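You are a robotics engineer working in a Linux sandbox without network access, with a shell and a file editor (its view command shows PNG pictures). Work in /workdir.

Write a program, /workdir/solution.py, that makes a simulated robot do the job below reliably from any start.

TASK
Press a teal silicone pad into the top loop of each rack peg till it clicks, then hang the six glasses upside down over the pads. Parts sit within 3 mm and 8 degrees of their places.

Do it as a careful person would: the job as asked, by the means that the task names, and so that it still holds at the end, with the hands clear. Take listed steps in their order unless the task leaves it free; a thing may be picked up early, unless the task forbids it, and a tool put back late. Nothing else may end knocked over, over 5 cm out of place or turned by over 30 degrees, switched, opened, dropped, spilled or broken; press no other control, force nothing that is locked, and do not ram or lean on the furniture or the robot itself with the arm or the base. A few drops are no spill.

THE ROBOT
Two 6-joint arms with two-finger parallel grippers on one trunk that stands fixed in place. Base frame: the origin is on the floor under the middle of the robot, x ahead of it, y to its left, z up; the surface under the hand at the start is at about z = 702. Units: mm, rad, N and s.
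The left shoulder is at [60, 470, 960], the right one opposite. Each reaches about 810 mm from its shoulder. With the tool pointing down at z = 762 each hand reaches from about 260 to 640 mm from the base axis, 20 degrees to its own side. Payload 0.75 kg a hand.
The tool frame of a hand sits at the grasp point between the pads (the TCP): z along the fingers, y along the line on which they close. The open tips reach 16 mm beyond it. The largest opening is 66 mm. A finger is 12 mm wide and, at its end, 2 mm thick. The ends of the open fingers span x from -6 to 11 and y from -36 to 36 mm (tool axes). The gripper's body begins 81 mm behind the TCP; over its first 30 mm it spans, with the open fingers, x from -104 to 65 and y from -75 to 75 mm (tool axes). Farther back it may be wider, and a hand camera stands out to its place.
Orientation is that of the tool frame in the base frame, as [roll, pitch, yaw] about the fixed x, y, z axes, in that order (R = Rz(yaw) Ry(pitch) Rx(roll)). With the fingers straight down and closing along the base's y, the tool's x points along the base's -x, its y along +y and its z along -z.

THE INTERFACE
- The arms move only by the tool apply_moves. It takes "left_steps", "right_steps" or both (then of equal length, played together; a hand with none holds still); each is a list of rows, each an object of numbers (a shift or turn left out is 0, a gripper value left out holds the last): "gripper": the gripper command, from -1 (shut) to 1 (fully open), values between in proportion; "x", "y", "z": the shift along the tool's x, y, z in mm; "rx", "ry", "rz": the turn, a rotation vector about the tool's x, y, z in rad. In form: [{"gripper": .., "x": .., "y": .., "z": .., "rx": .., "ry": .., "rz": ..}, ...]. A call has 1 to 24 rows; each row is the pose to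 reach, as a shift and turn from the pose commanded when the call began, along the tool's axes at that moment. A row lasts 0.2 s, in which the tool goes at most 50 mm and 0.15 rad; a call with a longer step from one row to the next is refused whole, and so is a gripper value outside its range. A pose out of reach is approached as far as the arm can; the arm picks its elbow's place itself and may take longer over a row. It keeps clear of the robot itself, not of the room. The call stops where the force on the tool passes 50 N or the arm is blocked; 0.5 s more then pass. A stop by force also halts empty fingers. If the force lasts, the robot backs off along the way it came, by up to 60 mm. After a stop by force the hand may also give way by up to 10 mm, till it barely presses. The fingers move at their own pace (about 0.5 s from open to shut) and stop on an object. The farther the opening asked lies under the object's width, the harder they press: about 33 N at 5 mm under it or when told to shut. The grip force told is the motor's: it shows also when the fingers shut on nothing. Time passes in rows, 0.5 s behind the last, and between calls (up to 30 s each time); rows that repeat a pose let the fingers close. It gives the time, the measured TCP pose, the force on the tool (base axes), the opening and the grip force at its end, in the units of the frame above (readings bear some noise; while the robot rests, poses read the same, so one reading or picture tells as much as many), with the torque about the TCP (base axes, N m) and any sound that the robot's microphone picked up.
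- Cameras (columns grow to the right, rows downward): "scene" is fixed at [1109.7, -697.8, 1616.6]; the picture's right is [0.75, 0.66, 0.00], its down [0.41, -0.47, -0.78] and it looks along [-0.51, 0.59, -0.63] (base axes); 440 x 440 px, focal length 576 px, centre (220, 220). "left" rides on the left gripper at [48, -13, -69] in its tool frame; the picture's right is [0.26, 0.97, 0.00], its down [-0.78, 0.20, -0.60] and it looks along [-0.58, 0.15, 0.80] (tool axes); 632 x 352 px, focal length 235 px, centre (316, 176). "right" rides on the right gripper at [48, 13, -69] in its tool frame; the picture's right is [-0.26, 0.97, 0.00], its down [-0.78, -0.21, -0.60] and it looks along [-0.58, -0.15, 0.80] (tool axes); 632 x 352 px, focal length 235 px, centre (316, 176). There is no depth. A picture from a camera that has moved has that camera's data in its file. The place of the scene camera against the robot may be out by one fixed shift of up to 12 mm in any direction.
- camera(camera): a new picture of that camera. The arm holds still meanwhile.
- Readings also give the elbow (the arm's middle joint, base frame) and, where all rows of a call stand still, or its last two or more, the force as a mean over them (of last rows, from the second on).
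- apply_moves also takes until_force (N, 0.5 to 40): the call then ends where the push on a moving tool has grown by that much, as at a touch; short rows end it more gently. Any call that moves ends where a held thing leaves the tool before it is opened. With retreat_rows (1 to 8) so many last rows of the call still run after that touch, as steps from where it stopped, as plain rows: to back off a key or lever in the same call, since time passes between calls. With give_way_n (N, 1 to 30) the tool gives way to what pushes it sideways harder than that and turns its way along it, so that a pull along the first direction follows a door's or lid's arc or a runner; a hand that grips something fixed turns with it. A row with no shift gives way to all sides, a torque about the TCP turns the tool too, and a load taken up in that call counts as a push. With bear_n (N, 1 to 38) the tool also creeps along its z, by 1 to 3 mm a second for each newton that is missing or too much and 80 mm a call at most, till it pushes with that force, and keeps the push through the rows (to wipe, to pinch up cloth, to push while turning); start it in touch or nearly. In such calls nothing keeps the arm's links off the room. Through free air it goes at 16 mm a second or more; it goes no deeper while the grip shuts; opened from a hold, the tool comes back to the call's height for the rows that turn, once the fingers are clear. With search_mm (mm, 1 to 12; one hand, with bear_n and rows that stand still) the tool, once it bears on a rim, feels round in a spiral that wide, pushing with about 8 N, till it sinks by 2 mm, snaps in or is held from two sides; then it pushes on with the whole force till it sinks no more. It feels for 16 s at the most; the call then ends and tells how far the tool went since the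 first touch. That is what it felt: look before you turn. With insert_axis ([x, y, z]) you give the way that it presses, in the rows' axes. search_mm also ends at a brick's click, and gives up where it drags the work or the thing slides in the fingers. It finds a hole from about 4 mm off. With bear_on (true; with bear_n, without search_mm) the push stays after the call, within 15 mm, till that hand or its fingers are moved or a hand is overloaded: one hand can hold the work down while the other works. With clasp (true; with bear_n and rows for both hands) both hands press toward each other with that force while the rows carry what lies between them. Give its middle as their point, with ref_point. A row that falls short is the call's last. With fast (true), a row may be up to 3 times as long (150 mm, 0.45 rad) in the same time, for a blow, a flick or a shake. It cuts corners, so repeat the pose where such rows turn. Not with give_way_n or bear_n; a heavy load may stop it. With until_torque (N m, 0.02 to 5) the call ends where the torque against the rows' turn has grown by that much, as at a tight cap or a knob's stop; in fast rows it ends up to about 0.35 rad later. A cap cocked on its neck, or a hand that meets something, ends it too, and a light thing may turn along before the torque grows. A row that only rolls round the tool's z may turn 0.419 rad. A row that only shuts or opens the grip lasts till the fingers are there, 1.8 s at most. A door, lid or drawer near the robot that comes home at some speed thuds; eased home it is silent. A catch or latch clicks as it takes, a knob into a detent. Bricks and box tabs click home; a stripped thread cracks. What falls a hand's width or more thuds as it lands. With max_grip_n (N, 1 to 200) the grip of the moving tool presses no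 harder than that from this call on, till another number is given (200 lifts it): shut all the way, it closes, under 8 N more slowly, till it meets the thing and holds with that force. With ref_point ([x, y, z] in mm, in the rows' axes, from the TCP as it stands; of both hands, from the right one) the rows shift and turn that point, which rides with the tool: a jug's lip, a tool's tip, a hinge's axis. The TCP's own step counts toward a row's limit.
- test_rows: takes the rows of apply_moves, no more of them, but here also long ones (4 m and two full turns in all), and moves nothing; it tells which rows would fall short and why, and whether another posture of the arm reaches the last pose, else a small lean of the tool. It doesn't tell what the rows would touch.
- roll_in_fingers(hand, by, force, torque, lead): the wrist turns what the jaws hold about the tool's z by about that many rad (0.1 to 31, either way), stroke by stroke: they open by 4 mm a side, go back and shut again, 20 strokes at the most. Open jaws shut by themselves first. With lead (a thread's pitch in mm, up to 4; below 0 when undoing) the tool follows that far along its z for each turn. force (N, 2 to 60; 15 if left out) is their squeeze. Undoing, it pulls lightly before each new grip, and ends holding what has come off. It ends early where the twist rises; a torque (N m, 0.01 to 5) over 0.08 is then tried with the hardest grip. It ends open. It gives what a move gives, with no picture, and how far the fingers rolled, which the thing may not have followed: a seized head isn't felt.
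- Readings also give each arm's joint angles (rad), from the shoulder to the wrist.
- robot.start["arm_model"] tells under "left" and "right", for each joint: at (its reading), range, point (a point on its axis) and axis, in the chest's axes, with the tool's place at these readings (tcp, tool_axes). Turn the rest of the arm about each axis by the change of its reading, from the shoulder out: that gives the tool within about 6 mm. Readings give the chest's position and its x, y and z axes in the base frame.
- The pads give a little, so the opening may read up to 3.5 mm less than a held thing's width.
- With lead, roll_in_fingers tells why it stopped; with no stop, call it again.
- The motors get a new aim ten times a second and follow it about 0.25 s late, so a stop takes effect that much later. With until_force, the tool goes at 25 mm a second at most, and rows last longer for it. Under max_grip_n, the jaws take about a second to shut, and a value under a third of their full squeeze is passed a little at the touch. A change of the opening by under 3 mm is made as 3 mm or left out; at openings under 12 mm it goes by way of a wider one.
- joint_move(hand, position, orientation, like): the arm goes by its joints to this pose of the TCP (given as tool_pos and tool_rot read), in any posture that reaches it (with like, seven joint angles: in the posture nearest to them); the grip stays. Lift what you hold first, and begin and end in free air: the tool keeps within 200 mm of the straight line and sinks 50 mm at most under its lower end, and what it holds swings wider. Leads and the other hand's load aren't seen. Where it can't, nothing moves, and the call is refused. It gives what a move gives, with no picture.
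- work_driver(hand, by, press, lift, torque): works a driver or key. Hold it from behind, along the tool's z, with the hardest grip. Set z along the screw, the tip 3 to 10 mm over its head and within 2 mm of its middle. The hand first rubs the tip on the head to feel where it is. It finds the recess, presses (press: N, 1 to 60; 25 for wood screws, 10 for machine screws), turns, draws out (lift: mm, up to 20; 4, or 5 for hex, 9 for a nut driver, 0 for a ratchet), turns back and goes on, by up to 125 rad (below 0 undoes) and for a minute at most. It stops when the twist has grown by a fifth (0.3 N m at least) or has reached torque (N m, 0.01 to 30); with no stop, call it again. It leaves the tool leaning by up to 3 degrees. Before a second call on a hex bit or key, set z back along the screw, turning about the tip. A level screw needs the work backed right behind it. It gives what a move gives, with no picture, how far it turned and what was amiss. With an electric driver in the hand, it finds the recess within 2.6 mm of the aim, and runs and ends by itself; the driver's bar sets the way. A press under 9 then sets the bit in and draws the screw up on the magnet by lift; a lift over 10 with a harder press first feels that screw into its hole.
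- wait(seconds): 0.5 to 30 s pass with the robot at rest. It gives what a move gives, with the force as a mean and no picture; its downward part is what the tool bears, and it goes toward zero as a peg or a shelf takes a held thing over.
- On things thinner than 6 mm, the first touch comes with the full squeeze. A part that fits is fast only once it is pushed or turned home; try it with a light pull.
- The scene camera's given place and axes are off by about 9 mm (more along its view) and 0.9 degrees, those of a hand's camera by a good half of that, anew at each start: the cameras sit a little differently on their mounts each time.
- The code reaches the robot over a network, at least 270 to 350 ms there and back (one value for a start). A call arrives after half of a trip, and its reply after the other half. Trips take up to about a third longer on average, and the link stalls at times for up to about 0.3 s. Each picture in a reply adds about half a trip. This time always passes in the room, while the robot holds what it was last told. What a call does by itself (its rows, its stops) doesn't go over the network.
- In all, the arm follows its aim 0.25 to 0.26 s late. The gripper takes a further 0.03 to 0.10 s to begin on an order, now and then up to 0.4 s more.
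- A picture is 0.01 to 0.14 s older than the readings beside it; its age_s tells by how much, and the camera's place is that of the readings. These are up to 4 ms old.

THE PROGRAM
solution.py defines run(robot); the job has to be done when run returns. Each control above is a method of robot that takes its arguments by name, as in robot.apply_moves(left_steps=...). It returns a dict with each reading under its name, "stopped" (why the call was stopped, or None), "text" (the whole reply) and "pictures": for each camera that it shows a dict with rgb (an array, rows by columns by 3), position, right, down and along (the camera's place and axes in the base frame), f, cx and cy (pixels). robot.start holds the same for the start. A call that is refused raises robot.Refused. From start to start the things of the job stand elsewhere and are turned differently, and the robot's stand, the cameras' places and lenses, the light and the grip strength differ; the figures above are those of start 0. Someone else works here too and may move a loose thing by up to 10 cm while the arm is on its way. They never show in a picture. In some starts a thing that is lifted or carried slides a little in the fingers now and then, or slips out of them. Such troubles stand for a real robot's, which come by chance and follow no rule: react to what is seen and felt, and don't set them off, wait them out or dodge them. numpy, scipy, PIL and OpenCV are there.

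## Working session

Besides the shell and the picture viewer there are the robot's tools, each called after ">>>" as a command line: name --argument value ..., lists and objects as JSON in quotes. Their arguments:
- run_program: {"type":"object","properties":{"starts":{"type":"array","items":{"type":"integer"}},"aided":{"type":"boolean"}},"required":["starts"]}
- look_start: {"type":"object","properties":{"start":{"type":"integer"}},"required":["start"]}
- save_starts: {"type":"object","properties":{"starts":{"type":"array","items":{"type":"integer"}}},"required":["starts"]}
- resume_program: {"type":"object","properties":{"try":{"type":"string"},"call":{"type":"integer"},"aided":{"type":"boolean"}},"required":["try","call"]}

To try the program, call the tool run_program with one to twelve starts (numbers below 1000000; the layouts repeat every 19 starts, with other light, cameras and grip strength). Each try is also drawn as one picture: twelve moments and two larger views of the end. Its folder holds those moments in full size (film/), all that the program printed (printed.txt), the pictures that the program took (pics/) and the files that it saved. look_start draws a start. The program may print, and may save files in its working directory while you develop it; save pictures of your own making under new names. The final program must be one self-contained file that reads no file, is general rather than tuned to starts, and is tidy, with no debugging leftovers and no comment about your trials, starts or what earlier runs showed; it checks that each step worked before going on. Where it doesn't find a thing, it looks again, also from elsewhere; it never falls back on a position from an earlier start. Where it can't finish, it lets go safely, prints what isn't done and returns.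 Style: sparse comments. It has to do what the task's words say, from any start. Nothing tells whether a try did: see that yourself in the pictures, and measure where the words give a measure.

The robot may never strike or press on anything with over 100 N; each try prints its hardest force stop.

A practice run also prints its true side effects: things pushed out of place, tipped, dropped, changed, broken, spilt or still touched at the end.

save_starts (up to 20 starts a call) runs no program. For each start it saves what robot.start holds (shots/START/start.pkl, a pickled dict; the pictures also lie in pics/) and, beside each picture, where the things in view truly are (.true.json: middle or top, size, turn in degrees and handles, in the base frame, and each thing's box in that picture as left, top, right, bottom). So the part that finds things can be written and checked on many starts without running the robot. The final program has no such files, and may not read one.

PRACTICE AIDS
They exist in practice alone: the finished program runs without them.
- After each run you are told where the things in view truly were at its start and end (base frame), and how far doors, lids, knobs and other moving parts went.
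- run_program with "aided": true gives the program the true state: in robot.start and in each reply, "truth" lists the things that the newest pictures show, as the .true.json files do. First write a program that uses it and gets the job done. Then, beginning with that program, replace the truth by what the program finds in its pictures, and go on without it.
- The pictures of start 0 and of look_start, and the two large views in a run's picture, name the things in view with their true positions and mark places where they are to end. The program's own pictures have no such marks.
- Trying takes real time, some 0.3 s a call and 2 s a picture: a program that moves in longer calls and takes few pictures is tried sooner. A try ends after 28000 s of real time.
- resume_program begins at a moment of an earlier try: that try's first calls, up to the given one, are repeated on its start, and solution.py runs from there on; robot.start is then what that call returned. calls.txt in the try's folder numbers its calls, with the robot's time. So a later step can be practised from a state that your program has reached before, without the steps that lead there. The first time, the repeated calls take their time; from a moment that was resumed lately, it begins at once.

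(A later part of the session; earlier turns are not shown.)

View /workdir/tmp/a.png

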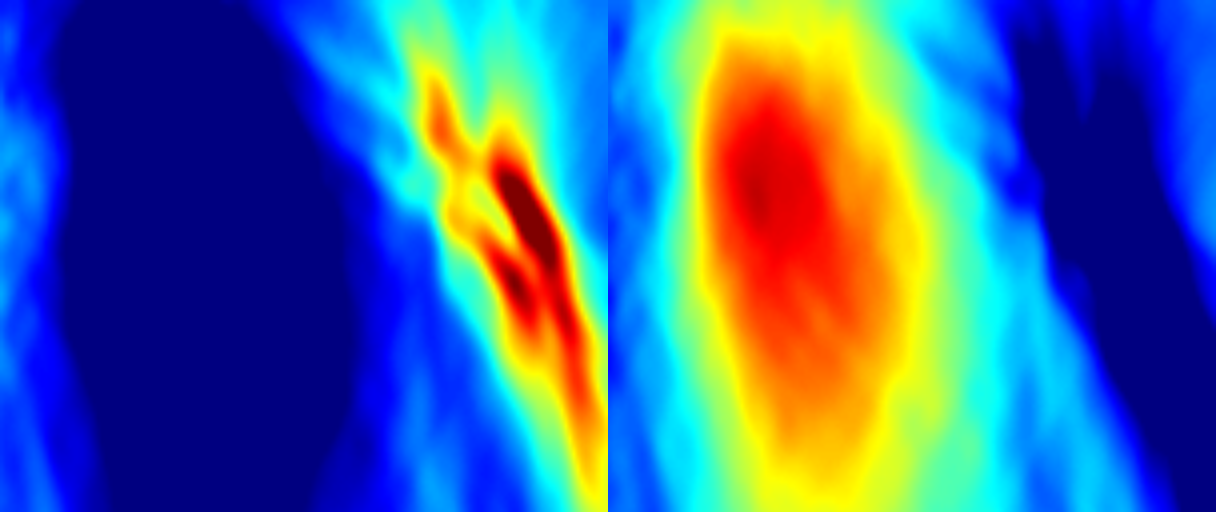

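```bash
cd /workdir && ls . src t && wc -l src/*.py debug.py && cat src/a_geometry.py src/b_arm.py
```

```text
.:
L
__pycache__
ba0.py
ba1.py
ba2.py
ba3.py
build.py
debug.py
dev.py
fing.py
kin.py
lib.py
mont.py
pics
plot.py
rack.py
runs
shots
solution.py
src
star.py
start0
t
t1.py
t2.py
t3.py
tab.py
tmp
tru.py
zoom.py

src:
a_geometry.py
b_arm.py
c_image.py
d_rack.py
e_pad.py
f_glass.py
g_room.py
h_cell.py
i_pads.py
j_slide.py
k_glasses.py

t:
cal.py
e1.py
e2.py
e3.py
e4.py
e5.py
e6.py
foot.py
lay.py
o1.py
o2.py
o3.py
o4.py
o5.py
o6.py
o7.py
o8.py
prof.py
  126 src/a_geometry.py
  144 src/b_arm.py
  129 src/c_image.py
  184 src/d_rack.py
   58 src/e_pad.py
   83 src/f_glass.py
   46 src/g_room.py
  191 src/h_cell.py
  132 src/i_pads.py
  112 src/j_slide.py
   27 src/k_glasses.py
   59 debug.py
 1291 total
import itertools
from collections import namedtuple

import cv2
import numpy as np
from scipy import ndimage
from scipy.optimize import least_squares
from scipy.spatial import cKDTree
from scipy.spatial.transform import Rotation

DEG = np.pi / 180
X, Y, Z = np.eye(3)
SIDES = ("left", "right")


class Failed(Exception):
    pass


# ---- Geometry

def norm(v):
    return np.linalg.norm(v, axis=-1)


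def unit(v):
    return np.asarray(v) / (norm(v)[..., None] + 1e-12)


def pose(rot=np.eye(3), at=(0, 0, 0)):
    rot, at = np.asarray(rot), np.asarray(at)
    out = np.zeros(np.broadcast_shapes(rot.shape[:-2], at.shape[:-1]) + (4, 4))
    out[..., :3, :3], out[..., :3, 3], out[..., 3, 3] = rot[..., :3, :3], at, 1
    return out


def shift(by):
    return pose(at=by)


def turn(axis, angle):
    out = np.zeros(np.shape(angle) + (4, 4))
    i, j = (axis + 1) % 3, (axis + 2) % 3
    out[..., axis, axis] = out[..., 3, 3] = 1
    out[..., i, i] = out[..., j, j] = np.cos(angle)
    out[..., j, i], out[..., i, j] = np.sin(angle), -np.sin(angle)
    return out


def inv(frame):
    back = np.swapaxes(frame[..., :3, :3], -1, -2)
    return pose(back, -(back @ frame[..., :3, 3:])[..., 0])


def place(frame, points):
    points = np.asarray(points, float)
    moved = points @ np.swapaxes(frame[..., :3, :3], -1, -2)
    return moved + (frame[..., :3, 3] if points.ndim == 1 else frame[..., None, :3, 3])


def twist(step):
    return pose(Rotation.from_rotvec(step[..., :3]).as_matrix(), step[..., 3:6])


def untwist(frame):
    return np.concatenate([Rotation.from_matrix(frame[..., :3, :3]).as_rotvec(), frame[..., :3, 3]], -1)


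def blend(a, b, share):
    return a @ twist(np.multiply.outer(share, untwist(inv(a) @ b)))


def aim(heading, dip, roll=0.0):
    """The tool points along heading, dip below the level; at roll 0 its camera is underneath."""
    return turn(2, heading) @ turn(1, np.pi / 2 + dip) @ turn(2, roll)


def frame_along(axis, at):
    side = unit(np.cross(Y if abs(axis[1]) < 0.9 else X, axis))
    return pose(np.c_[side, np.cross(axis, side), axis], at)


def heading_of(v):
    return np.arctan2(v[..., 1], v[..., 0])


def angle_between(a, b):
    return np.arccos(np.clip((unit(a) * unit(b)).sum(-1), -1, 1))


def ring(radius, height, count):
    t = np.arange(count) * 2 * np.pi / count
    return np.c_[radius * np.cos(t), radius * np.sin(t), np.full(count, height)]


def grid(*axes):
    return np.stack(np.meshgrid(*axes, indexing="ij"), -1).reshape(-1, len(axes)).astype(float)


# ---- Kinematics

SHOULDER = {"left": np.array([60.0, 470, 960]), "right": np.array([60.0, -470, 960])}
MIRROR = {"left": -1, "right": 1}
UPPER_ARM, FOREARM, HAND = np.array([59.55, 0, 300]), 300.0, 199.7
LOWEST = np.array([-3.05, -1.815, 0.3, -3.05, 0.2, -3.05])
HIGHEST = np.array([3.05, 1.22, 3.1, 3.05, 2.199, 3.05])


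def links(side, q):
    """Frames of the elbow, the wrist and the tool."""
    s, q = MIRROR[side], np.moveaxis(q, -1, 0)
    elbow = shift(SHOULDER[side]) @ turn(2, s * q[0]) @ turn(1, q[1]) @ shift(UPPER_ARM)
    wrist = elbow @ turn(1, q[2]) @ shift(FOREARM * Z)
    return elbow, wrist, wrist @ turn(2, s * q[3]) @ turn(1, q[4]) @ turn(2, s * q[5]) @ shift(HAND * Z)


def inverse(side, tool):
    """Joint angles with the elbow up; NaN out of reach."""
    s, upper, crook = MIRROR[side], norm(UPPER_ARM), np.arctan2(UPPER_ARM[0], UPPER_ARM[2])
    w = tool[..., :3, 3] - HAND * tool[..., :3, 2] - SHOULDER[side]
    cos = (norm(w) ** 2 - upper ** 2 - FOREARM ** 2) / (2 * upper * FOREARM)
    bend = np.arccos(np.where(np.abs(cos) <= 1, cos, np.nan))
    lift = np.arctan2(norm(w[..., :2]), w[..., 2]) - np.arctan2(FOREARM * np.sin(bend), upper + FOREARM * cos)
    m = inv(turn(2, heading_of(w)) @ turn(1, lift + bend)) @ tool
    return np.stack([s * heading_of(w), lift - crook, bend + crook, s * np.arctan2(m[..., 1, 2], m[..., 0, 2]),
                     np.arccos(np.clip(m[..., 2, 2], -1, 1)), s * np.arctan2(m[..., 2, 1], -m[..., 2, 0])], -1)
# ---- Arms

OPEN = 66.0
TIP = np.array([2.8, 0, 16])
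STIFFNESS = np.array([43, 265, 227, 78, 37, 10.4]) * 1e3


def nominal_eye(side):
    s = -MIRROR[side]
    u, _, v = np.linalg.svd([[0.256 * s, -0.7757, -0.5768], [0.967, 0.2054 * s, 0.1528 * s], [0, -0.5968, 0.8025]])
    return pose(u @ v, [48, -13.1 * s, -69.6 - 0.8 * s])


class Arm:
    """Moves in true coordinates: it allows for its mount, its joints' zero errors, their sag and their sticking."""

    def __init__(self, robot, side):
        self.robot, self.side = robot, side
        self.zero, self.mount, self.eye = np.zeros(6), np.eye(4), nominal_eye(side)
        self.lean = np.zeros(6)
        self.heard = ""
        self.read(robot.start)
        self.goal = self.q

    def read(self, reply):
        told = np.delete(reply[self.side + "_joint angles"], 2)
        tool = pose(Rotation.from_euler("xyz", reply[self.side + "_tool_rot"]).as_matrix(),
                    reply[self.side + "_tool_pos"])
        fine = inverse(self.side, pose(blend(tool, links(self.side, told)[2], 0.5), tool[:3, 3]))
        self.q = fine if np.abs(fine - told).max() < 0.02 else told
        self.width = reply[self.side + "_width"]
        self.force = np.array(reply[self.side + "_force"])
        self.stopped = reply.get("stopped")
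        self.heard += str(reply.get("heard", ""))

    def forward(self, q):
        return self.mount @ links(self.side, q + self.zero)[2]

    def inverse(self, tool):
        return inverse(self.side, inv(self.mount) @ tool) - self.zero

    @property
    def tool(self):
        return self.forward(self.q)

    @property
    def camera(self):
        return self.tool @ self.eye

    def leeway(self, tools):
        """How far the joints stay from their limits at these poses; negative out of reach."""
        q = self.inverse(tools)
        return np.nan_to_num(np.minimum(q - LOWEST, HIGHEST - q).min(-1), nan=-1.0)

    def friction(self, q):
        reach = norm((links(self.side, q)[1][:3, 3] - SHOULDER[self.side])[:2])
        play = np.array([5.5, max(0.027 * reach - 2, 3), 6.5, 1, 1, 4.5])
        return play * 0.8e-3, np.array([0, 0.027 * reach + 2, 13, 0, 0, 0]) * 1e-3

    def follow(self, path, loaded=False, rest=2, width=None, **options):
        """Plays joint angles as rows. A loaded arm keeps its spring tension from the last move."""
        path = list(path) + [path[-1]] * rest
        if not loaded:
            self.goal = self.q
        while path:
            origin = inv(links(self.side, self.goal + self.lean - self.friction(self.goal)[1])[2])
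            rows, step = [], np.zeros(6)
            while path and len(rows) < 24 and norm(step[:3]) < 1.8:
                q = path.pop(0)
                play, sag = self.friction(q)
                self.lean, self.goal = np.clip(self.lean + play * (q - self.goal) / 0.002, -play, play), q
                step = untwist(origin @ links(self.side, q + self.lean - sag)[2])
                rows.append(dict(zip(("rx", "ry", "rz", "x", "y", "z"), step.tolist())))
            if width is not None:
                rows[0]["gripper"] = float(2 * width / OPEN - 1)
            self.read(self.robot.apply_moves(**{self.side + "_steps": rows}, **options))
            if self.stopped:
                self.goal = self.q
                return False
        return True

    def pace(self, dense, speed):
        """Rows along a finely sampled joint path, eased at both ends; speed in mm/s."""
        if not np.abs(np.diff(dense, axis=0)).max() < 0.6:
            raise Failed(f"the {self.side} arm can't reach")
        tools = self.forward(dense)
        steps = untwist(inv(tools[:-1]) @ tools[1:])
        along = np.r_[0, np.cumsum(np.maximum(norm(steps[:, 3:]), 340 * norm(steps[:, :3])) + 1e-6)]
        for count in itertools.count(1):
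            rate = np.minimum(np.minimum(np.arange(1, count + 1), np.arange(count, 0, -1)) / 3, 1)
            if rate.sum() * speed * 0.2 >= along[-1]:
                at = np.cumsum(rate) / rate.sum() * along[-1]
                return np.stack([np.interp(at, along, joint) for joint in dense.T], -1)

    def straight(self, *tools):
        return np.vstack([self.inverse(blend(a, b, np.linspace(0, 1, 16))) for a, b in zip(tools, tools[1:])])

    def curved(self, *tools):
        stops = [self.q] + [self.inverse(tool) for tool in tools]
        return np.vstack([np.linspace(a, b, 24) for a, b in zip(stops, stops[1:])])

    def line(self, *tools, speed=120, loaded=False, **options):
        start = self.forward(self.goal if loaded else self.q)
        return self.follow(self.pace(self.straight(start, *tools), speed), loaded, **options)

    def swing(self, *tools, speed=200, **options):
        return self.follow(self.pace(self.curved(*tools), speed), **options)

    def settle(self, tool, within=0.8, point=TIP, tries=6):
        """Brings a point of the tool to its place; the wrist, which sticks least, does the last bit."""
        target = place(tool, point)
        for left in range(tries, -1, -1):
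            now = self.tool
            miss = target - place(now, point)
            LOG('    settle', miss @ now[:3, :3]) if VERBOSE else 0
            if norm(miss @ now[:3, :3] / within) < 1 or not left:
                break
            if norm(miss) > 4 or norm(untwist(inv(now) @ tool)[:3]) > 1.5 * DEG:
                self.line(tool, speed=40)
            else:
                ease = 1e-3 * np.array([0.25, 0.12, 0.2, 1, 1, 0.1])
                rates = (place(self.forward(self.q + np.diag(ease)), point) - place(now, point)).T
                self.follow([self.q + ease * (rates.T @ np.linalg.solve(rates @ rates.T + 2e-4 * np.eye(3), miss))])
        return norm(miss)

    def push(self, tool, force):
        """Winds up the soft joints so that the fingertips, held at this pose, press with this force."""
        q = self.inverse(tool)
        rates = (place(self.forward(q + 1e-4 * np.eye(6)), TIP) - place(tool, TIP)) / 1e-4
        return self.follow(self.pace(np.linspace(self.goal, q + rates @ force / STIFFNESS, 8), 20), True)

    def grip(self, width, force=200, loaded=False):
        self.follow([self.goal if loaded else self.q], loaded, 3, width, max_grip_n=force)
        return self.width

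    def release(self, loaded=False):
        """An order that widens the grip only a little is left out, so it may have to follow a tighter one."""
        if self.grip(OPEN, loaded=loaded) < OPEN - 0.7:
            self.grip(self.width - 8, loaded=loaded)
            self.grip(OPEN, loaded=loaded)

    def look(self):
        rgb = np.asarray(self.robot.camera(camera=self.side)["pictures"][self.side]["rgb"], np.uint8)
        return View(rgb, self.camera, finger_mask(self.eye, self.width))
```

```bash
cd /workdir && cat src/c_image.py src/d_rack.py
```

```text
# ---- Pictures

FOCAL, CENTRE = 235.2, np.array([315.5, 175.5])
View = namedtuple("View", "rgb camera hidden")


def project(camera, points):
    local = place(inv(camera), points)
    return local[..., :2] / np.maximum(local[..., 2:], 1) * FOCAL + CENTRE


def rays(camera, pixels):
    flat = (np.asarray(pixels) - CENTRE) / FOCAL
    return unit(np.concatenate([flat, np.ones_like(flat[..., :1])], -1)) @ camera[:3, :3].T


def on_level(camera, pixels, height):
    ray = rays(camera, pixels)
    return camera[:3, 3] + ray * (height - camera[2, 3]) / np.minimum(ray[..., 2:], -1e-3)


def in_view(pixels, border=3):
    return (np.abs(pixels - CENTRE) < CENTRE - border).all(-1)


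def sample(image, pixels):
    where = np.ascontiguousarray(pixels, np.float32).reshape(len(pixels), -1, 2)
    out = cv2.remap(image, where, None, cv2.INTER_LINEAR, borderMode=cv2.BORDER_REPLICATE)
    return out.reshape(pixels.shape[:-1] + image.shape[2:])


def blur(image, sigma):
    return cv2.GaussianBlur(image, (0, 0), sigma)


def grey(rgb):
    return rgb.astype(np.float32).mean(2)


def balanced(rgb):
    image = rgb.astype(np.float32)
    some = image[::4, ::4].reshape(-1, 3)
    cast = np.median(some[some.sum(1) >= np.median(some.sum(1))], 0) + 1
    return image * np.clip(cast.mean() / cast, 0.8, 1.25)


def across(camera, points, tangents):
    """Pixels of points on curves, and the curves' normals in the picture."""
    pixels = project(camera, points)
    return pixels, unit(project(camera, points + 0.5 * tangents) - pixels)[..., ::-1] * [1, -1]


def peak_offset(before, peak, after):
    return 0.5 * (before - after) / np.minimum(before - 2 * peak + after, -1e-9)


def search(scorers, spread, count=1500):
    """Cross-entropy search about zero, one round for each scorer."""
    random = np.random.default_rng(0)
    mean, cov = np.zeros(len(spread)), spread if np.ndim(spread) == 2 else np.diag(np.square(spread))
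    for score in scorers:
        tried = random.multivariate_normal(mean, cov, count)
        best = tried[np.argsort(-score(tried))[:count // 20]]
        mean, cov = best.mean(0), 1.4 * np.cov(best.T)
    return best[0]


# ---- The camera's place on the hand, from the fingers' edges

def finger_edges(width):
    points, tangents = [], []
    for s in (-1, 1):
        for start, way, steps in (((7.77, width / 2 + 1.97, 16), (-0.203, -0.437, 1), -np.linspace(2, 26, 12)),
                                  ((7.77, width / 2, 16), (-9.8, 0, 0), np.linspace(0.15, 0.85, 6)),
                                  ((-2.03, width / 2, 16), (-0.362, 0.101, -1), np.linspace(2, 56, 18))):
            points.append((start + np.outer(steps, way)) * [1, s, 1])
            tangents.append(np.tile(unit(way) * [-s, -1, -s], (len(steps), 1)))
    return np.vstack(points), np.vstack(tangents)


def finger_mask(eye, width, grow=5):
    mask = np.zeros((352, 632), np.uint8)
    for s in (-1, 1):
        corners = [(x, s * y, 16 - t) for t in (0, 30, 60) for x in (7.8 + 0.203 * t, -2 - 0.362 * t)
                   for y in (width / 2 + 0.101 * t, width / 2 + 2 + 0.437 * t)]
        corners += [(x, s * (width / 2 + y), -60) for x in (-30, 15) for y in (8, 42)]
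        cv2.fillConvexPoly(mask, cv2.convexHull(np.int32(np.clip(project(eye, corners), -3000, 3000))), 1)
    return cv2.dilate(mask, np.ones((2 * grow + 1,) * 2, np.uint8)) > 0


def rising_edges(image, pixels, normals, reach):
    steps, along = np.arange(-reach - 3, reach + 3.01, 0.5), normals[:, ::-1] * [1, -1]
    profile = np.mean([sample(image, (pixels + a * along)[:, None] + steps[:, None] * normals[:, None])
                       for a in (-1.5, -0.5, 0.5, 1.5)], 0)
    rise, i = ndimage.gaussian_filter1d(profile, 2, axis=1, order=1, mode="nearest"), np.arange(len(pixels))
    j = np.argmax(rise[:, 6:-6] / (profile[:, 3:-9] + 15), 1) + 6
    for _ in range(3):
        j = np.clip(j + (rise[i, j + 1] > rise[i, j]) - (rise[i, j - 1] > rise[i, j]), 2, len(steps) - 3)
    a, b, c = rise[i, j - 1], rise[i, j], rise[i, j + 1]
    found = (b > 1.2) & (b >= a) & (b > c) & in_view(pixels, 5)
    return found, pixels + (steps[j] + 0.5 * np.clip(peak_offset(a, b, c), -1, 1))[:, None] * normals


def fit_eye(side, pictures, widths):
    nominal, spread = nominal_eye(side), np.array([0.012] * 3 + [5, 5, 6.5])
    views = [(grey(rgb), *finger_edges(width)) for rgb, width in zip(pictures, widths)]

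    def contrast(steps, sigma):
        total = 0
        for image, points, tangents in views:
            soft = blur(np.log(np.minimum(image, 110) + 15), sigma * 0.6)
            pixels, out = project(nominal @ twist(steps), points), sigma * across(nominal, points, tangents)[1]
            total += np.clip(sample(soft, pixels + out) - sample(soft, pixels - out), -0.1, 0.6).mean(1)
        return total

    def misfit(step, matches):
        gaps = [((project(nominal @ twist(step), points) - seen) * normals).sum(1) for points, seen, normals in matches]
        return np.concatenate(gaps + [0.4 * step / spread])

    step = search([lambda s, sigma=sigma: contrast(s, sigma) for sigma in (14, 10, 7, 5, 3.5, 2.5, 2)], spread, 2000)
    for reach in (8, 4, 2):
        matches = []
        for image, points, tangents in views:
            pixels, normals = across(nominal @ twist(step), points, tangents)
            found, seen = rising_edges(image, pixels, normals, reach)
            matches.append((points[found], seen[found], normals[found]))
        fit = least_squares(misfit, step, loss="soft_l1", f_scale=reach / 6, x_scale=spread, args=(matches,))
        step = fit.x
    return nominal @ twist(step), (np.abs(fit.fun[:-6]) < 0.5).sum() / sum(len(view[1]) for view in views)
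# ---- The rack: x across it, y along its handle, z up from the table

LOOPS = grid([63.3, -63.3], [85.7, -8.1, -101.9], [164.8]) + [0.5, 0, 0]


def rack_wires():
    """Rows of point, tangent and radius."""
    rows = []

    def wire(points, radius):
        points = np.asarray(points, float)
        rows.append(np.c_[(points[1:] + points[:-1]) / 2, unit(np.diff(points, axis=0)), [radius] * (len(points) - 1)])

    for loop in LOOPS:
        out = np.sign(loop[0]) * X
        knee, foot = loop - 7.8 * out, loop - 24.8 * out - 130.3 * Z
        for half in (-14.9 * Y, 14.9 * Y):
            wire(np.linspace(foot, knee, 11) + half, 1.25)
            wire(np.linspace(knee, loop, 3) + half, 1.25)
        t = np.linspace(0, np.pi, 11)[:, None]
        wire(loop + 15.1 * (Y * np.cos(t) + out * np.sin(t)), 1.25)
    for s in (-1, 1):
        wire(np.linspace((25.3 * s, -100, 29.3), (25.3 * s, 100, 29.3), 17), 1.6)
        wire(np.linspace((-45, 128.1 * s, 7.4), (45, 128.1 * s, 7.4), 7), 3)
        for across_sign in (-1, 1):
            wire((ring(29.7, 7.4, 20)[:6] + [52.8, 98.4, 0]) * [across_sign, s, 1], 3)
        wire(np.linspace((0, 127.9 * s, 30), (0, 122.6 * s, 185), 11), 3.7)
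        wire(np.linspace((0, 70 * s, 198), (0, 110 * s, 198), 5), 3.7)
    y = np.linspace(-50, 50, 11)
    wire(np.c_[0 * y, y, 198 + 27.5 * np.cos(y / 42.4)], 3.7)
    return np.vstack(rows)


WIRES = rack_wires()


def gold(rgb):
    image = balanced(rgb)
    r, g, b = image.transpose(2, 0, 1)
    return np.clip(((r + g) / 2 - b - 0.5 * np.abs(0.85 * r - g)) / (image.mean(2) + 30), -0.05, 0.5)


def wire_scores(golden, cameras, sigma):
    image = np.clip(golden - 0.03, 0, 0.2)
    image = np.clip(blur(image, sigma) - blur(image, 3 * sigma), -0.1 / sigma, 0.1 / sigma)
    image[[0, -1]] = image[:, [0, -1]] = 0
    return sample(image, project(cameras, WIRES[::2, :3])).sum(1)


def match_wires(golden, camera, reach):
    pixels, normals = across(camera, WIRES[:, :3], WIRES[:, 3:6])
    depth = place(inv(camera), WIRES[:, :3])[:, 2]
    use = (depth > 30) & in_view(pixels) & (norm(np.cross(unit(WIRES[:, :3] - camera[:3, 3]), WIRES[:, 3:6])) > 0.2)
    use[0] |= not use.any()
    pixels, normals = pixels[use], normals[use]
    width = np.hypot(np.minimum(WIRES[use, 6] * FOCAL / np.maximum(depth[use], 30), 12) * 0.9, 0.8)
    steps, taps = np.linspace(-1, 1, 41) * (reach + 0.3 * width)[:, None], np.linspace(-3, 3, 13)
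    kernel = (1 - taps ** 2) * np.exp(-taps ** 2 / 2)
    probes = pixels[:, None, None] + (steps[..., None] + width[:, None, None] * taps)[..., None] * normals[:, None, None]
    along = (normals[:, ::-1] * [1, -1])[:, None, None]
    ridge = np.mean([sample(golden, probes + a * along) @ (kernel - kernel.mean()) for a in (-1.2, 0, 1.2)], 0)
    inner, i = ridge[:, 1:-1], np.arange(len(pixels))
    peaks = (inner >= ridge[:, :-2]) & (inner > ridge[:, 2:]) & (inner > 0.125)
    j = np.argmax(peaks * inner * np.exp(-np.linspace(-1, 1, 39) ** 2), 1) + 1
    found = peaks[i, j - 1]
    off = steps[i, j] + (steps[:, 1] - steps[:, 0]) * peak_offset(ridge[i, j - 1], ridge[i, j], ridge[i, j + 1])
    weighted = normals / np.hypot(1, 0.4 * width)[:, None]
    return WIRES[use, :3][found], (pixels + off[:, None] * normals)[found], weighted[found]


def track_rack(golden, guess, cov):
    """The camera's pose in the rack's frame, its covariance and the number of wire points that fit."""
    def misfit(step, points, seen, normals):
        return ((project(guess @ twist(step), points) - seen) * normals).sum(-1)

    step, prior = np.zeros(6), 0.4 * np.linalg.cholesky(np.linalg.inv(cov)).T
    doubt = FOCAL * np.sqrt(np.trace(cov[:3, :3]) + np.trace(cov[3:, 3:]) / 250 ** 2)
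    sigmas = [s for s in (6, 4.5, 3.5, 2.7, 2, 2, 1.5) if s < doubt]
    if sigmas:
        step = search([lambda d, s=s: wire_scores(golden, guess @ twist(d), s) for s in sigmas], cov)
    for reach in (6, 4, 2.5, 2):
        match = match_wires(golden, guess @ twist(step), reach)
        step = least_squares(lambda d: np.r_[misfit(d, *match), prior @ d], step, loss="cauchy", f_scale=reach / 4,
                             x_scale=np.sqrt(np.diag(cov)), ftol=1e-4).x
    gaps = misfit(step, *match)
    slopes = ((misfit(step + 1e-4 * np.eye(6), *match) - gaps) / 1e-4)[:, np.abs(gaps) < 0.6]
    floor = np.diag([1.0] * 3 + [1e-5] * 3)
    return guess @ twist(step), np.linalg.inv(slopes @ slopes.T / 0.5 ** 2 + floor), slopes.shape[1]


class Estimate:
    """A Kalman filter, fed with sightings of the rack, for its pose and size and for both arms' errors."""

    SLACK = np.diag(np.square([0.002] * 3 + [0.5] * 3))

    def __init__(self, arms):
        self.arms = arms
        self.eyes = {side: arm.eye for side, arm in arms.items()}
        zero = np.array([1, 0.6, 0.6, 3, 3, 3]) * DEG
        mount, eye = [0.007, 0.007, 1e-4, 2, 2, 1.5], [0.0025] * 3 + [0.4] * 3
        self.mean = np.r_[560, 0, 704, 0, 1, np.zeros(36)]
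        self.cov = np.diag(np.r_[200, 200, 8, 1, 0.02, np.tile(np.r_[zero, mount, eye], 2)] ** 2)

    @property
    def rack(self):
        return pose(turn(2, self.mean[3]), self.mean[:3])

    @property
    def table(self):
        return self.mean[2]

    @property
    def size(self):
        return self.mean[4]

    def errors(self, state, side):
        own, shoulder = state[..., 5 + 18 * SIDES.index(side):], shift(SHOULDER[side])
        return own[..., :6], shoulder @ twist(own[..., 6:]) @ inv(shoulder), self.eyes[side] @ twist(own[..., 12:])

    def expected(self, state, side, q):
        zero, mount, eye = self.errors(state, side)
        camera = inv(pose(turn(2, state[..., 3]), state[..., :3])) @ mount @ links(side, q + zero)[2] @ eye
        return pose(camera, camera[..., :3, 3] / state[..., 4:5])

    def linearise(self, state, side, q, camera):
        states = state + np.vstack([np.zeros(len(state)), 1e-4 * np.eye(len(state))])
        gaps = untwist(inv(camera) @ self.expected(states, side, q))
        return gaps[0], (gaps[1:] - gaps[0]).T / 1e-4

    def absorb(self, sightings, prior=None):
        mean, cov = prior or (self.mean, self.cov)
        state = self.mean
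        for _ in range(3):
            info = np.linalg.inv(cov)
            pull = info @ (mean - state)
            for side, q, camera, noise in sightings:
                gap, slopes = self.linearise(state, side, q, camera)
                weight = slopes.T @ np.linalg.inv(noise + self.SLACK)
                info, pull = info + weight @ slopes, pull - weight @ gap
            state = state + np.linalg.solve(info, pull)
        self.mean, self.cov = state, np.linalg.inv(info)
        for side, arm in self.arms.items():
            arm.zero, arm.mount, arm.eye = self.errors(state, side)

    def put(self, rack):
        self.mean[[0, 1, 3]] = *rack[:2, 3], heading_of(rack[:3, 0])

    def loosen(self, by):
        """The rack may have slid by about so many millimetres."""
        self.cov = self.cov + np.diag(np.r_[by, by, 0, by / 130, np.zeros(37)] ** 2)

    def sight(self, arm, rgb, least=40):
        guess = self.expected(self.mean, arm.side, arm.q)
        slopes = self.linearise(self.mean, arm.side, arm.q, guess)[1]
        cov = slopes @ self.cov @ slopes.T + 4 * self.SLACK
        camera, noise, count = track_rack(gold(rgb), guess, cov)
        gap = untwist(inv(guess) @ camera)
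        LOG('sight', arm.side, count, gap[:3] / DEG, gap[3:], gap @ np.linalg.solve(cov + noise, gap))
        if count >= least and gap @ np.linalg.solve(cov + noise, gap) < 40:
            return arm.side, arm.q, camera, noise
        return None

    def find_rack(self, arm, rgb):
        """Searches the whole table for the rack and starts its estimate afresh there."""
        golden, camera = gold(rgb), arm.camera
        spots = on_level(camera, np.argwhere(blur(golden, 1) > 0.08)[:, ::-1], self.table + 90)
        spots = spots[norm(spots[:, :2] - [500, 0]) < 450]
        if len(spots) < 100:
            return False
        middle, span = np.median(spots, 0), np.arange(-120, 121, 15)
        found = []
        for turns in np.split(np.arange(-90, 270, 7.5) * DEG, 4):
            tried = grid(middle[0] + span, middle[1] + span, [self.table], turns)
            cameras = inv(pose(turn(2, tried[:, 3]), tried[:, :3])) @ camera
            best = cameras[np.argmax(wire_scores(golden, cameras, 4))]
            found.append(track_rack(golden, best, np.diag(np.square([0.03] * 3 + [12] * 3))))
        seen, _, count = max(found, key=lambda f: f[2])
        LOG('find', [f[2] for f in found])
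        if count < 70:
            return False
        self.put(camera @ inv(seen))
        self.cov[[0, 1, 3]], self.cov[:, [0, 1, 3]] = 0, 0
        self.loosen(25)
        return True
```

```bash
cd /workdir && cat src/e_pad.py src/f_glass.py src/g_room.py
```

```text
# ---- Pads: the origin is the middle of the cap's top, z points away from the plug

PAD_HEIGHT, SEATED = 16.0, 12.0


def teal(rgb):
    r, g, b = blur(balanced(rgb), 0.7).transpose(2, 0, 1)
    return (np.minimum(g, b + 0.1 * g) - r - np.maximum(b - g, 0)) / (g + 18)


def pad_points(size):
    return size * np.vstack([ring(15.9, -1.2, 48), ring(16.75, -2.2, 48), ring(16.75, -10.8, 48)])


def spot_pads(view, table, size):
    """Places of teal patches if they lay on the table, and their areas as shares of a whole pad's."""
    rgb, camera, _ = view
    mask = cv2.morphologyEx(np.uint8(teal(rgb) > 0.28), cv2.MORPH_OPEN, np.ones((2, 2), np.uint8), anchor=(0, 0))
    labels, count = ndimage.label(cv2.morphologyEx(mask, cv2.MORPH_CLOSE, np.ones((5, 5), np.uint8)))
    found = []
    for patch in (np.argwhere((labels == k + 1))[:, ::-1] + 1 for k in range(count)):
        spot = on_level(camera, patch.mean(0), table + PAD_HEIGHT * size)
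        if len(patch) < 25 or norm(spot - camera[:3, 3]) > 800:
            continue
        for _ in range(3):
            m = cv2.moments(cv2.convexHull(np.float32(project(camera, spot + pad_points(size)))))
            drift = patch.mean(0) - np.array([m["m10"], m["m01"]]) / m["m00"]
            spot = on_level(camera, project(camera, spot) + drift, spot[2])
        if len(patch) > 0.3 * m["m00"]:
            found.append((spot, len(patch) / m["m00"]))
    return found


def fit_pad(view, guess, spread, size):
    """Fits a pad's outline. Returns its pose and the share of the unhidden outline that fits."""
    rgb, camera, hidden = view
    colour, points, spread = teal(rgb), pad_points(size), np.asarray(spread, float)
    inside = np.float32(np.where(hidden, 0, np.clip((colour - 0.28) * 8, -1, 1)))
    core = np.vstack([ring(r * size, h * size, 16) for r in (8, 15) for h in (-1.5, -8.5)])
    step = search([lambda d, s=s: sample(blur(inside, s), project(camera, place(guess @ twist(d), core))).mean(1)
                   - 0.003 * norm(d / spread) ** 2 for s in (6, 4, 2)], spread, 500)
    redness = np.maximum(balanced(rgb) @ np.float32([1.2, -0.6, -0.6]) + 150, 0)
    for reach in (10, 6, 3, 2):
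        pixels = project(camera, place(guess @ twist(step), points))
        hull = cv2.convexHull(np.float32(pixels), returnPoints=False)[:, 0]
        pixels = pixels[hull]
        normals = unit(unit(np.roll(pixels, -1, 0) - pixels) + unit(pixels - np.roll(pixels, 1, 0)))[:, ::-1] * [1, -1]
        clear = in_view(pixels, 5) & (sample(np.float32(hidden), pixels[None])[0] < 0.5)
        found, seen = rising_edges(redness, pixels, normals, reach)
        use = found & clear

        def misfit(d):
            gaps = ((project(camera, place(guess @ twist(d), points[hull])) - seen) * normals).sum(1)
            return np.r_[gaps[use], d / spread]

        fit = least_squares(misfit, step, loss="soft_l1", f_scale=reach / 4, x_scale=spread, ftol=1e-4)
        step = fit.x
    return guess @ twist(step), (np.abs(fit.fun[:-6]) < 1.2).sum() / max(clear.sum(), 15)
# ---- Glasses: the origin is the middle of the foot, z points to the mouth

GLASS_HEIGHT, GLASS_RIM, GLASS_BASE = 104.0, 40.3, 12.0


def line_field(image, sigma):
    """Rows that give, times (1, cos 2a, sin 2a), how clearly a dark line with its normal at angle a passes a pixel."""
    soft = blur(np.log(image + 12), sigma)
    xx, xy, yy = (cv2.Sobel(soft, cv2.CV_32F, i, 2 - i) * sigma ** 2 / 4 for i in (2, 1, 0))
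    return np.dstack([xx + yy, xx - yy, 2 * xy]) / (2 * np.sqrt(xx ** 2 + 2 * xy ** 2 + yy ** 2) + 0.03)[..., None]


def rim_votes(view, corner, shape, step, radius):
    """For a level grid of places: how well a rim there shows in this view, and how much of it isn't hidden."""
    local = inv(view.camera) @ np.c_[[0, step, 0, 0], [step, 0, 0, 0], np.r_[corner, 1]]
    warp = np.c_[FOCAL * np.eye(3)[:, :2], np.r_[CENTRE, 1]] @ local[:3]
    flat, shown = (cv2.warpPerspective(image, warp, shape[::-1], flags=cv2.INTER_LINEAR | cv2.WARP_INVERSE_MAP)
                   for image in (grey(view.rgb), np.float32(~view.hidden)))
    rows, columns = np.ogrid[:shape[0], :shape[1]]
    x, y, height = (view.camera[:3, 3] - corner) / step
    shown *= (np.hypot(rows - x, columns - y) < 1.6 * height) & (warp[2, 0] * columns + warp[2, 1] * rows > -warp[2, 2])
    shown = cv2.erode(shown, np.ones((5, 5)))
    field = line_field(flat, 1.5 / step) * shown[..., None]
    rows, columns = np.mgrid[-1:1:(2 * int(radius / step) + 5) * 1j, -1:1:(2 * int(radius / step) + 5) * 1j]
    band = np.maximum(1 - np.abs(np.hypot(rows, columns) * (len(rows) // 2) - radius / step), 0)
    band, angle = band / band.sum(), 2 * np.arctan2(rows, columns)
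    votes = sum(cv2.filter2D(field[..., i], -1, band * wave) for i, wave in enumerate((1, np.cos(angle), np.sin(angle))))
    return votes, cv2.filter2D(shown, -1, band)


def spot_glasses(views, low, high, table, size, step=1.5, slack=3.0):
    """Feet of upright glasses between two corners on the table, with their scores, the clearest first."""
    corner, shape = np.r_[low[:2], table + size * (GLASS_HEIGHT - 1)], tuple(np.int32(np.subtract(high, low)[:2] / step))
    votes, shown = 0, 0.3
    for view in views:
        more, seen = rim_votes(view, corner, shape, step, size * GLASS_RIM)
        votes = votes + seen * cv2.dilate(more, np.ones((2 * int(slack / step) + 1,) * 2))
        shown = shown + seen ** 2
    score = blur(votes / shown, 0.5 + slack / step / 2)
    peaks = np.argwhere((score == ndimage.maximum_filter(score, int(100 / step))) & (score > 0.15))
    found = [(np.r_[corner[:2] + step * peak, table], score[tuple(peak)], shown[tuple(peak)]) for peak in peaks]
    return sorted(found, key=lambda f: -f[1])


def edge_field(view, sigma):
    """Rows that give, times (cos 2a, sin 2a), how clearly an edge with its normal at angle a passes a pixel."""
    soft = blur(np.log(grey(view.rgb) + 12), 0.7)
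    x, y = (cv2.Scharr(soft, cv2.CV_32F, i, 1 - i) / 32 for i in (1, 0))
    field = np.dstack([x * x - y * y, 2 * x * y]) * (~view.hidden / (blur(x * x + y * y, 1.2) + 0.02 ** 2))[..., None]
    field = blur(np.float32(field), sigma)
    field[[0, -1]] = field[:, [0, -1]] = 0
    return field


def foot_lines():
    """Rows of point, tangent and weight: the star under the foot, the foot's two edges and the rim."""
    rows = [np.c_[ring(r, STAR_DEPTH, 2 * r), ring(1, 0, 2 * r), [0.5] * (2 * r)] for r in (5, 9, 13, 17, 21, 24)]
    for radius, height, weight in FOOT_RINGS:
        rows.append(np.c_[ring(radius, height, 72), np.cross(Z, ring(1, 0, 72)), [weight] * 72])
    return np.vstack(rows)


STAR_DEPTH, FOOT_RINGS = 1.0, ((29.5, 0, 1), (34.7, 7, 1), (41, 104, 0.5))


def fit_foot(view, guess, spread, size):
    """Fits a glass that is seen from its foot's side. Returns its pose and how well its lines show."""
    lines, spread = foot_lines(), np.asarray(spread, float)

    def scorer(sigma):
        field = edge_field(view, sigma)

        def score(steps):
            pixels, normals = across(inv(guess @ twist(steps)) @ view.camera, size * lines[:, :3], lines[:, 3:6])
            seen, (x, y) = sample(field, pixels), np.moveaxis(normals, -1, 0)
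            fit = (seen[..., 0] * (x * x - y * y) + seen[..., 1] * 2 * x * y) @ lines[:, 6]
            return fit - 0.5 * norm(steps / spread) ** 2
        return score

    scorers = [scorer(sigma) for sigma in (3, 2.5, 2, 1.5, 1.2, 1, 1, 1)]
    step = search(scorers, spread, 400)
    shown = sample(np.pad(np.float32(~view.hidden), 1), project(inv(guess @ twist(step)) @ view.camera, size * lines[None, :, :3]) + 1)
    return guess @ twist(step), scorers[-1](step[None])[0] / (shown[0] @ lines[:, 6] + 20)
# ---- Keeping clear of things

HAND_BOXES = np.array([[[-21, -75, -108], [21, 75, -78]], [[-35, -35, -230], [35, 35, -100]],
                       [[20, -24, -88], [62, 24, -68]], [[-107, -22, -140], [-35, 22, -87]]], float)
PLATFORM_FRONT, PLATFORM_TOP = 182.0, 835.0
RACK_POINTS = np.vstack([WIRES[:, :3], grid([-88, 88], np.arange(-105, 106, 15), [15]),
                         grid(np.arange(-70, 71, 14), [-128, 128], [15]), grid([0], [-120, -60, 60, 120], [200])])
GLASS_POINTS = np.vstack([ring(34.25 + 0.07 * h, h, 18) for h in (7, 30, 55, 80, 104)] + [ring(28, 0, 12)])


def hand_corners(width):
    boxes = [grid(*box.T) for box in HAND_BOXES]
    return np.vstack(boxes + [grid([-2, 8], [-width / 2 - 2, width / 2 + 2], [16])])


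def hand_distance(local, width):
    """Roughly how far points, given in the tool's frame, lie from the hand."""
    x, y, t = local[..., 0], np.abs(local[..., 1]) - width / 2, 16 - local[..., 2]
    nearest = np.maximum.reduce([x - 7.8 - 0.203 * t, -2 - 0.362 * t - x, 0.101 * t - y, y - 2 - 0.45 * t,
                                 -t, t - 95, np.abs(x) - 26, y - 30])
    for low, high in HAND_BOXES:
        out = np.maximum(low - local, local - high)
        nearest = np.minimum(nearest, np.maximum(np.maximum(out[..., 0], out[..., 1]), out[..., 2]))
    return nearest


def clearance(arm, qs, points, table, width=OPEN, glass=None):
    """The least distance of hand, forearm and held glass from the points, the table and the robot's platform."""
    elbow, wrist, tool = (arm.mount @ frame for frame in links(arm.side, qs + arm.zero))
    corners = place(tool, hand_corners(width))
    body = corners[:, :-4] if glass is None else np.hstack([corners, place(tool @ glass, GLASS_POINTS[::3])])
    stand = np.hstack([body, corners[:, -4:]])
    least = np.minimum(body[..., 2].min(1) - table,
                       np.maximum(stand[..., 0] - PLATFORM_FRONT, stand[..., 2] - PLATFORM_TOP).min(1))
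    base = stand - SHOULDER[arm.side]
    least = np.minimum(least, np.maximum(norm(base[..., :2]) - 80, base[..., 2] - 50).min(1))
    points = points[cKDTree(place(tool, -130 * Z)).query(points)[0] < 300]
    if len(points):
        least = np.minimum(least, hand_distance(place(inv(tool), points), width).min(1))
        local = place(inv(wrist), points)
        local[..., 2] -= np.clip(local[..., 2], -FOREARM, 0)
        least = np.minimum(least, norm(local).min(1) - 38)
        if glass is not None:
            local = place(inv(tool @ glass), points)
            least = np.minimum(least, np.maximum(norm(local[..., :2]) - 42, np.abs(local[..., 2] - 52) - 52).min(1))
    return least
```

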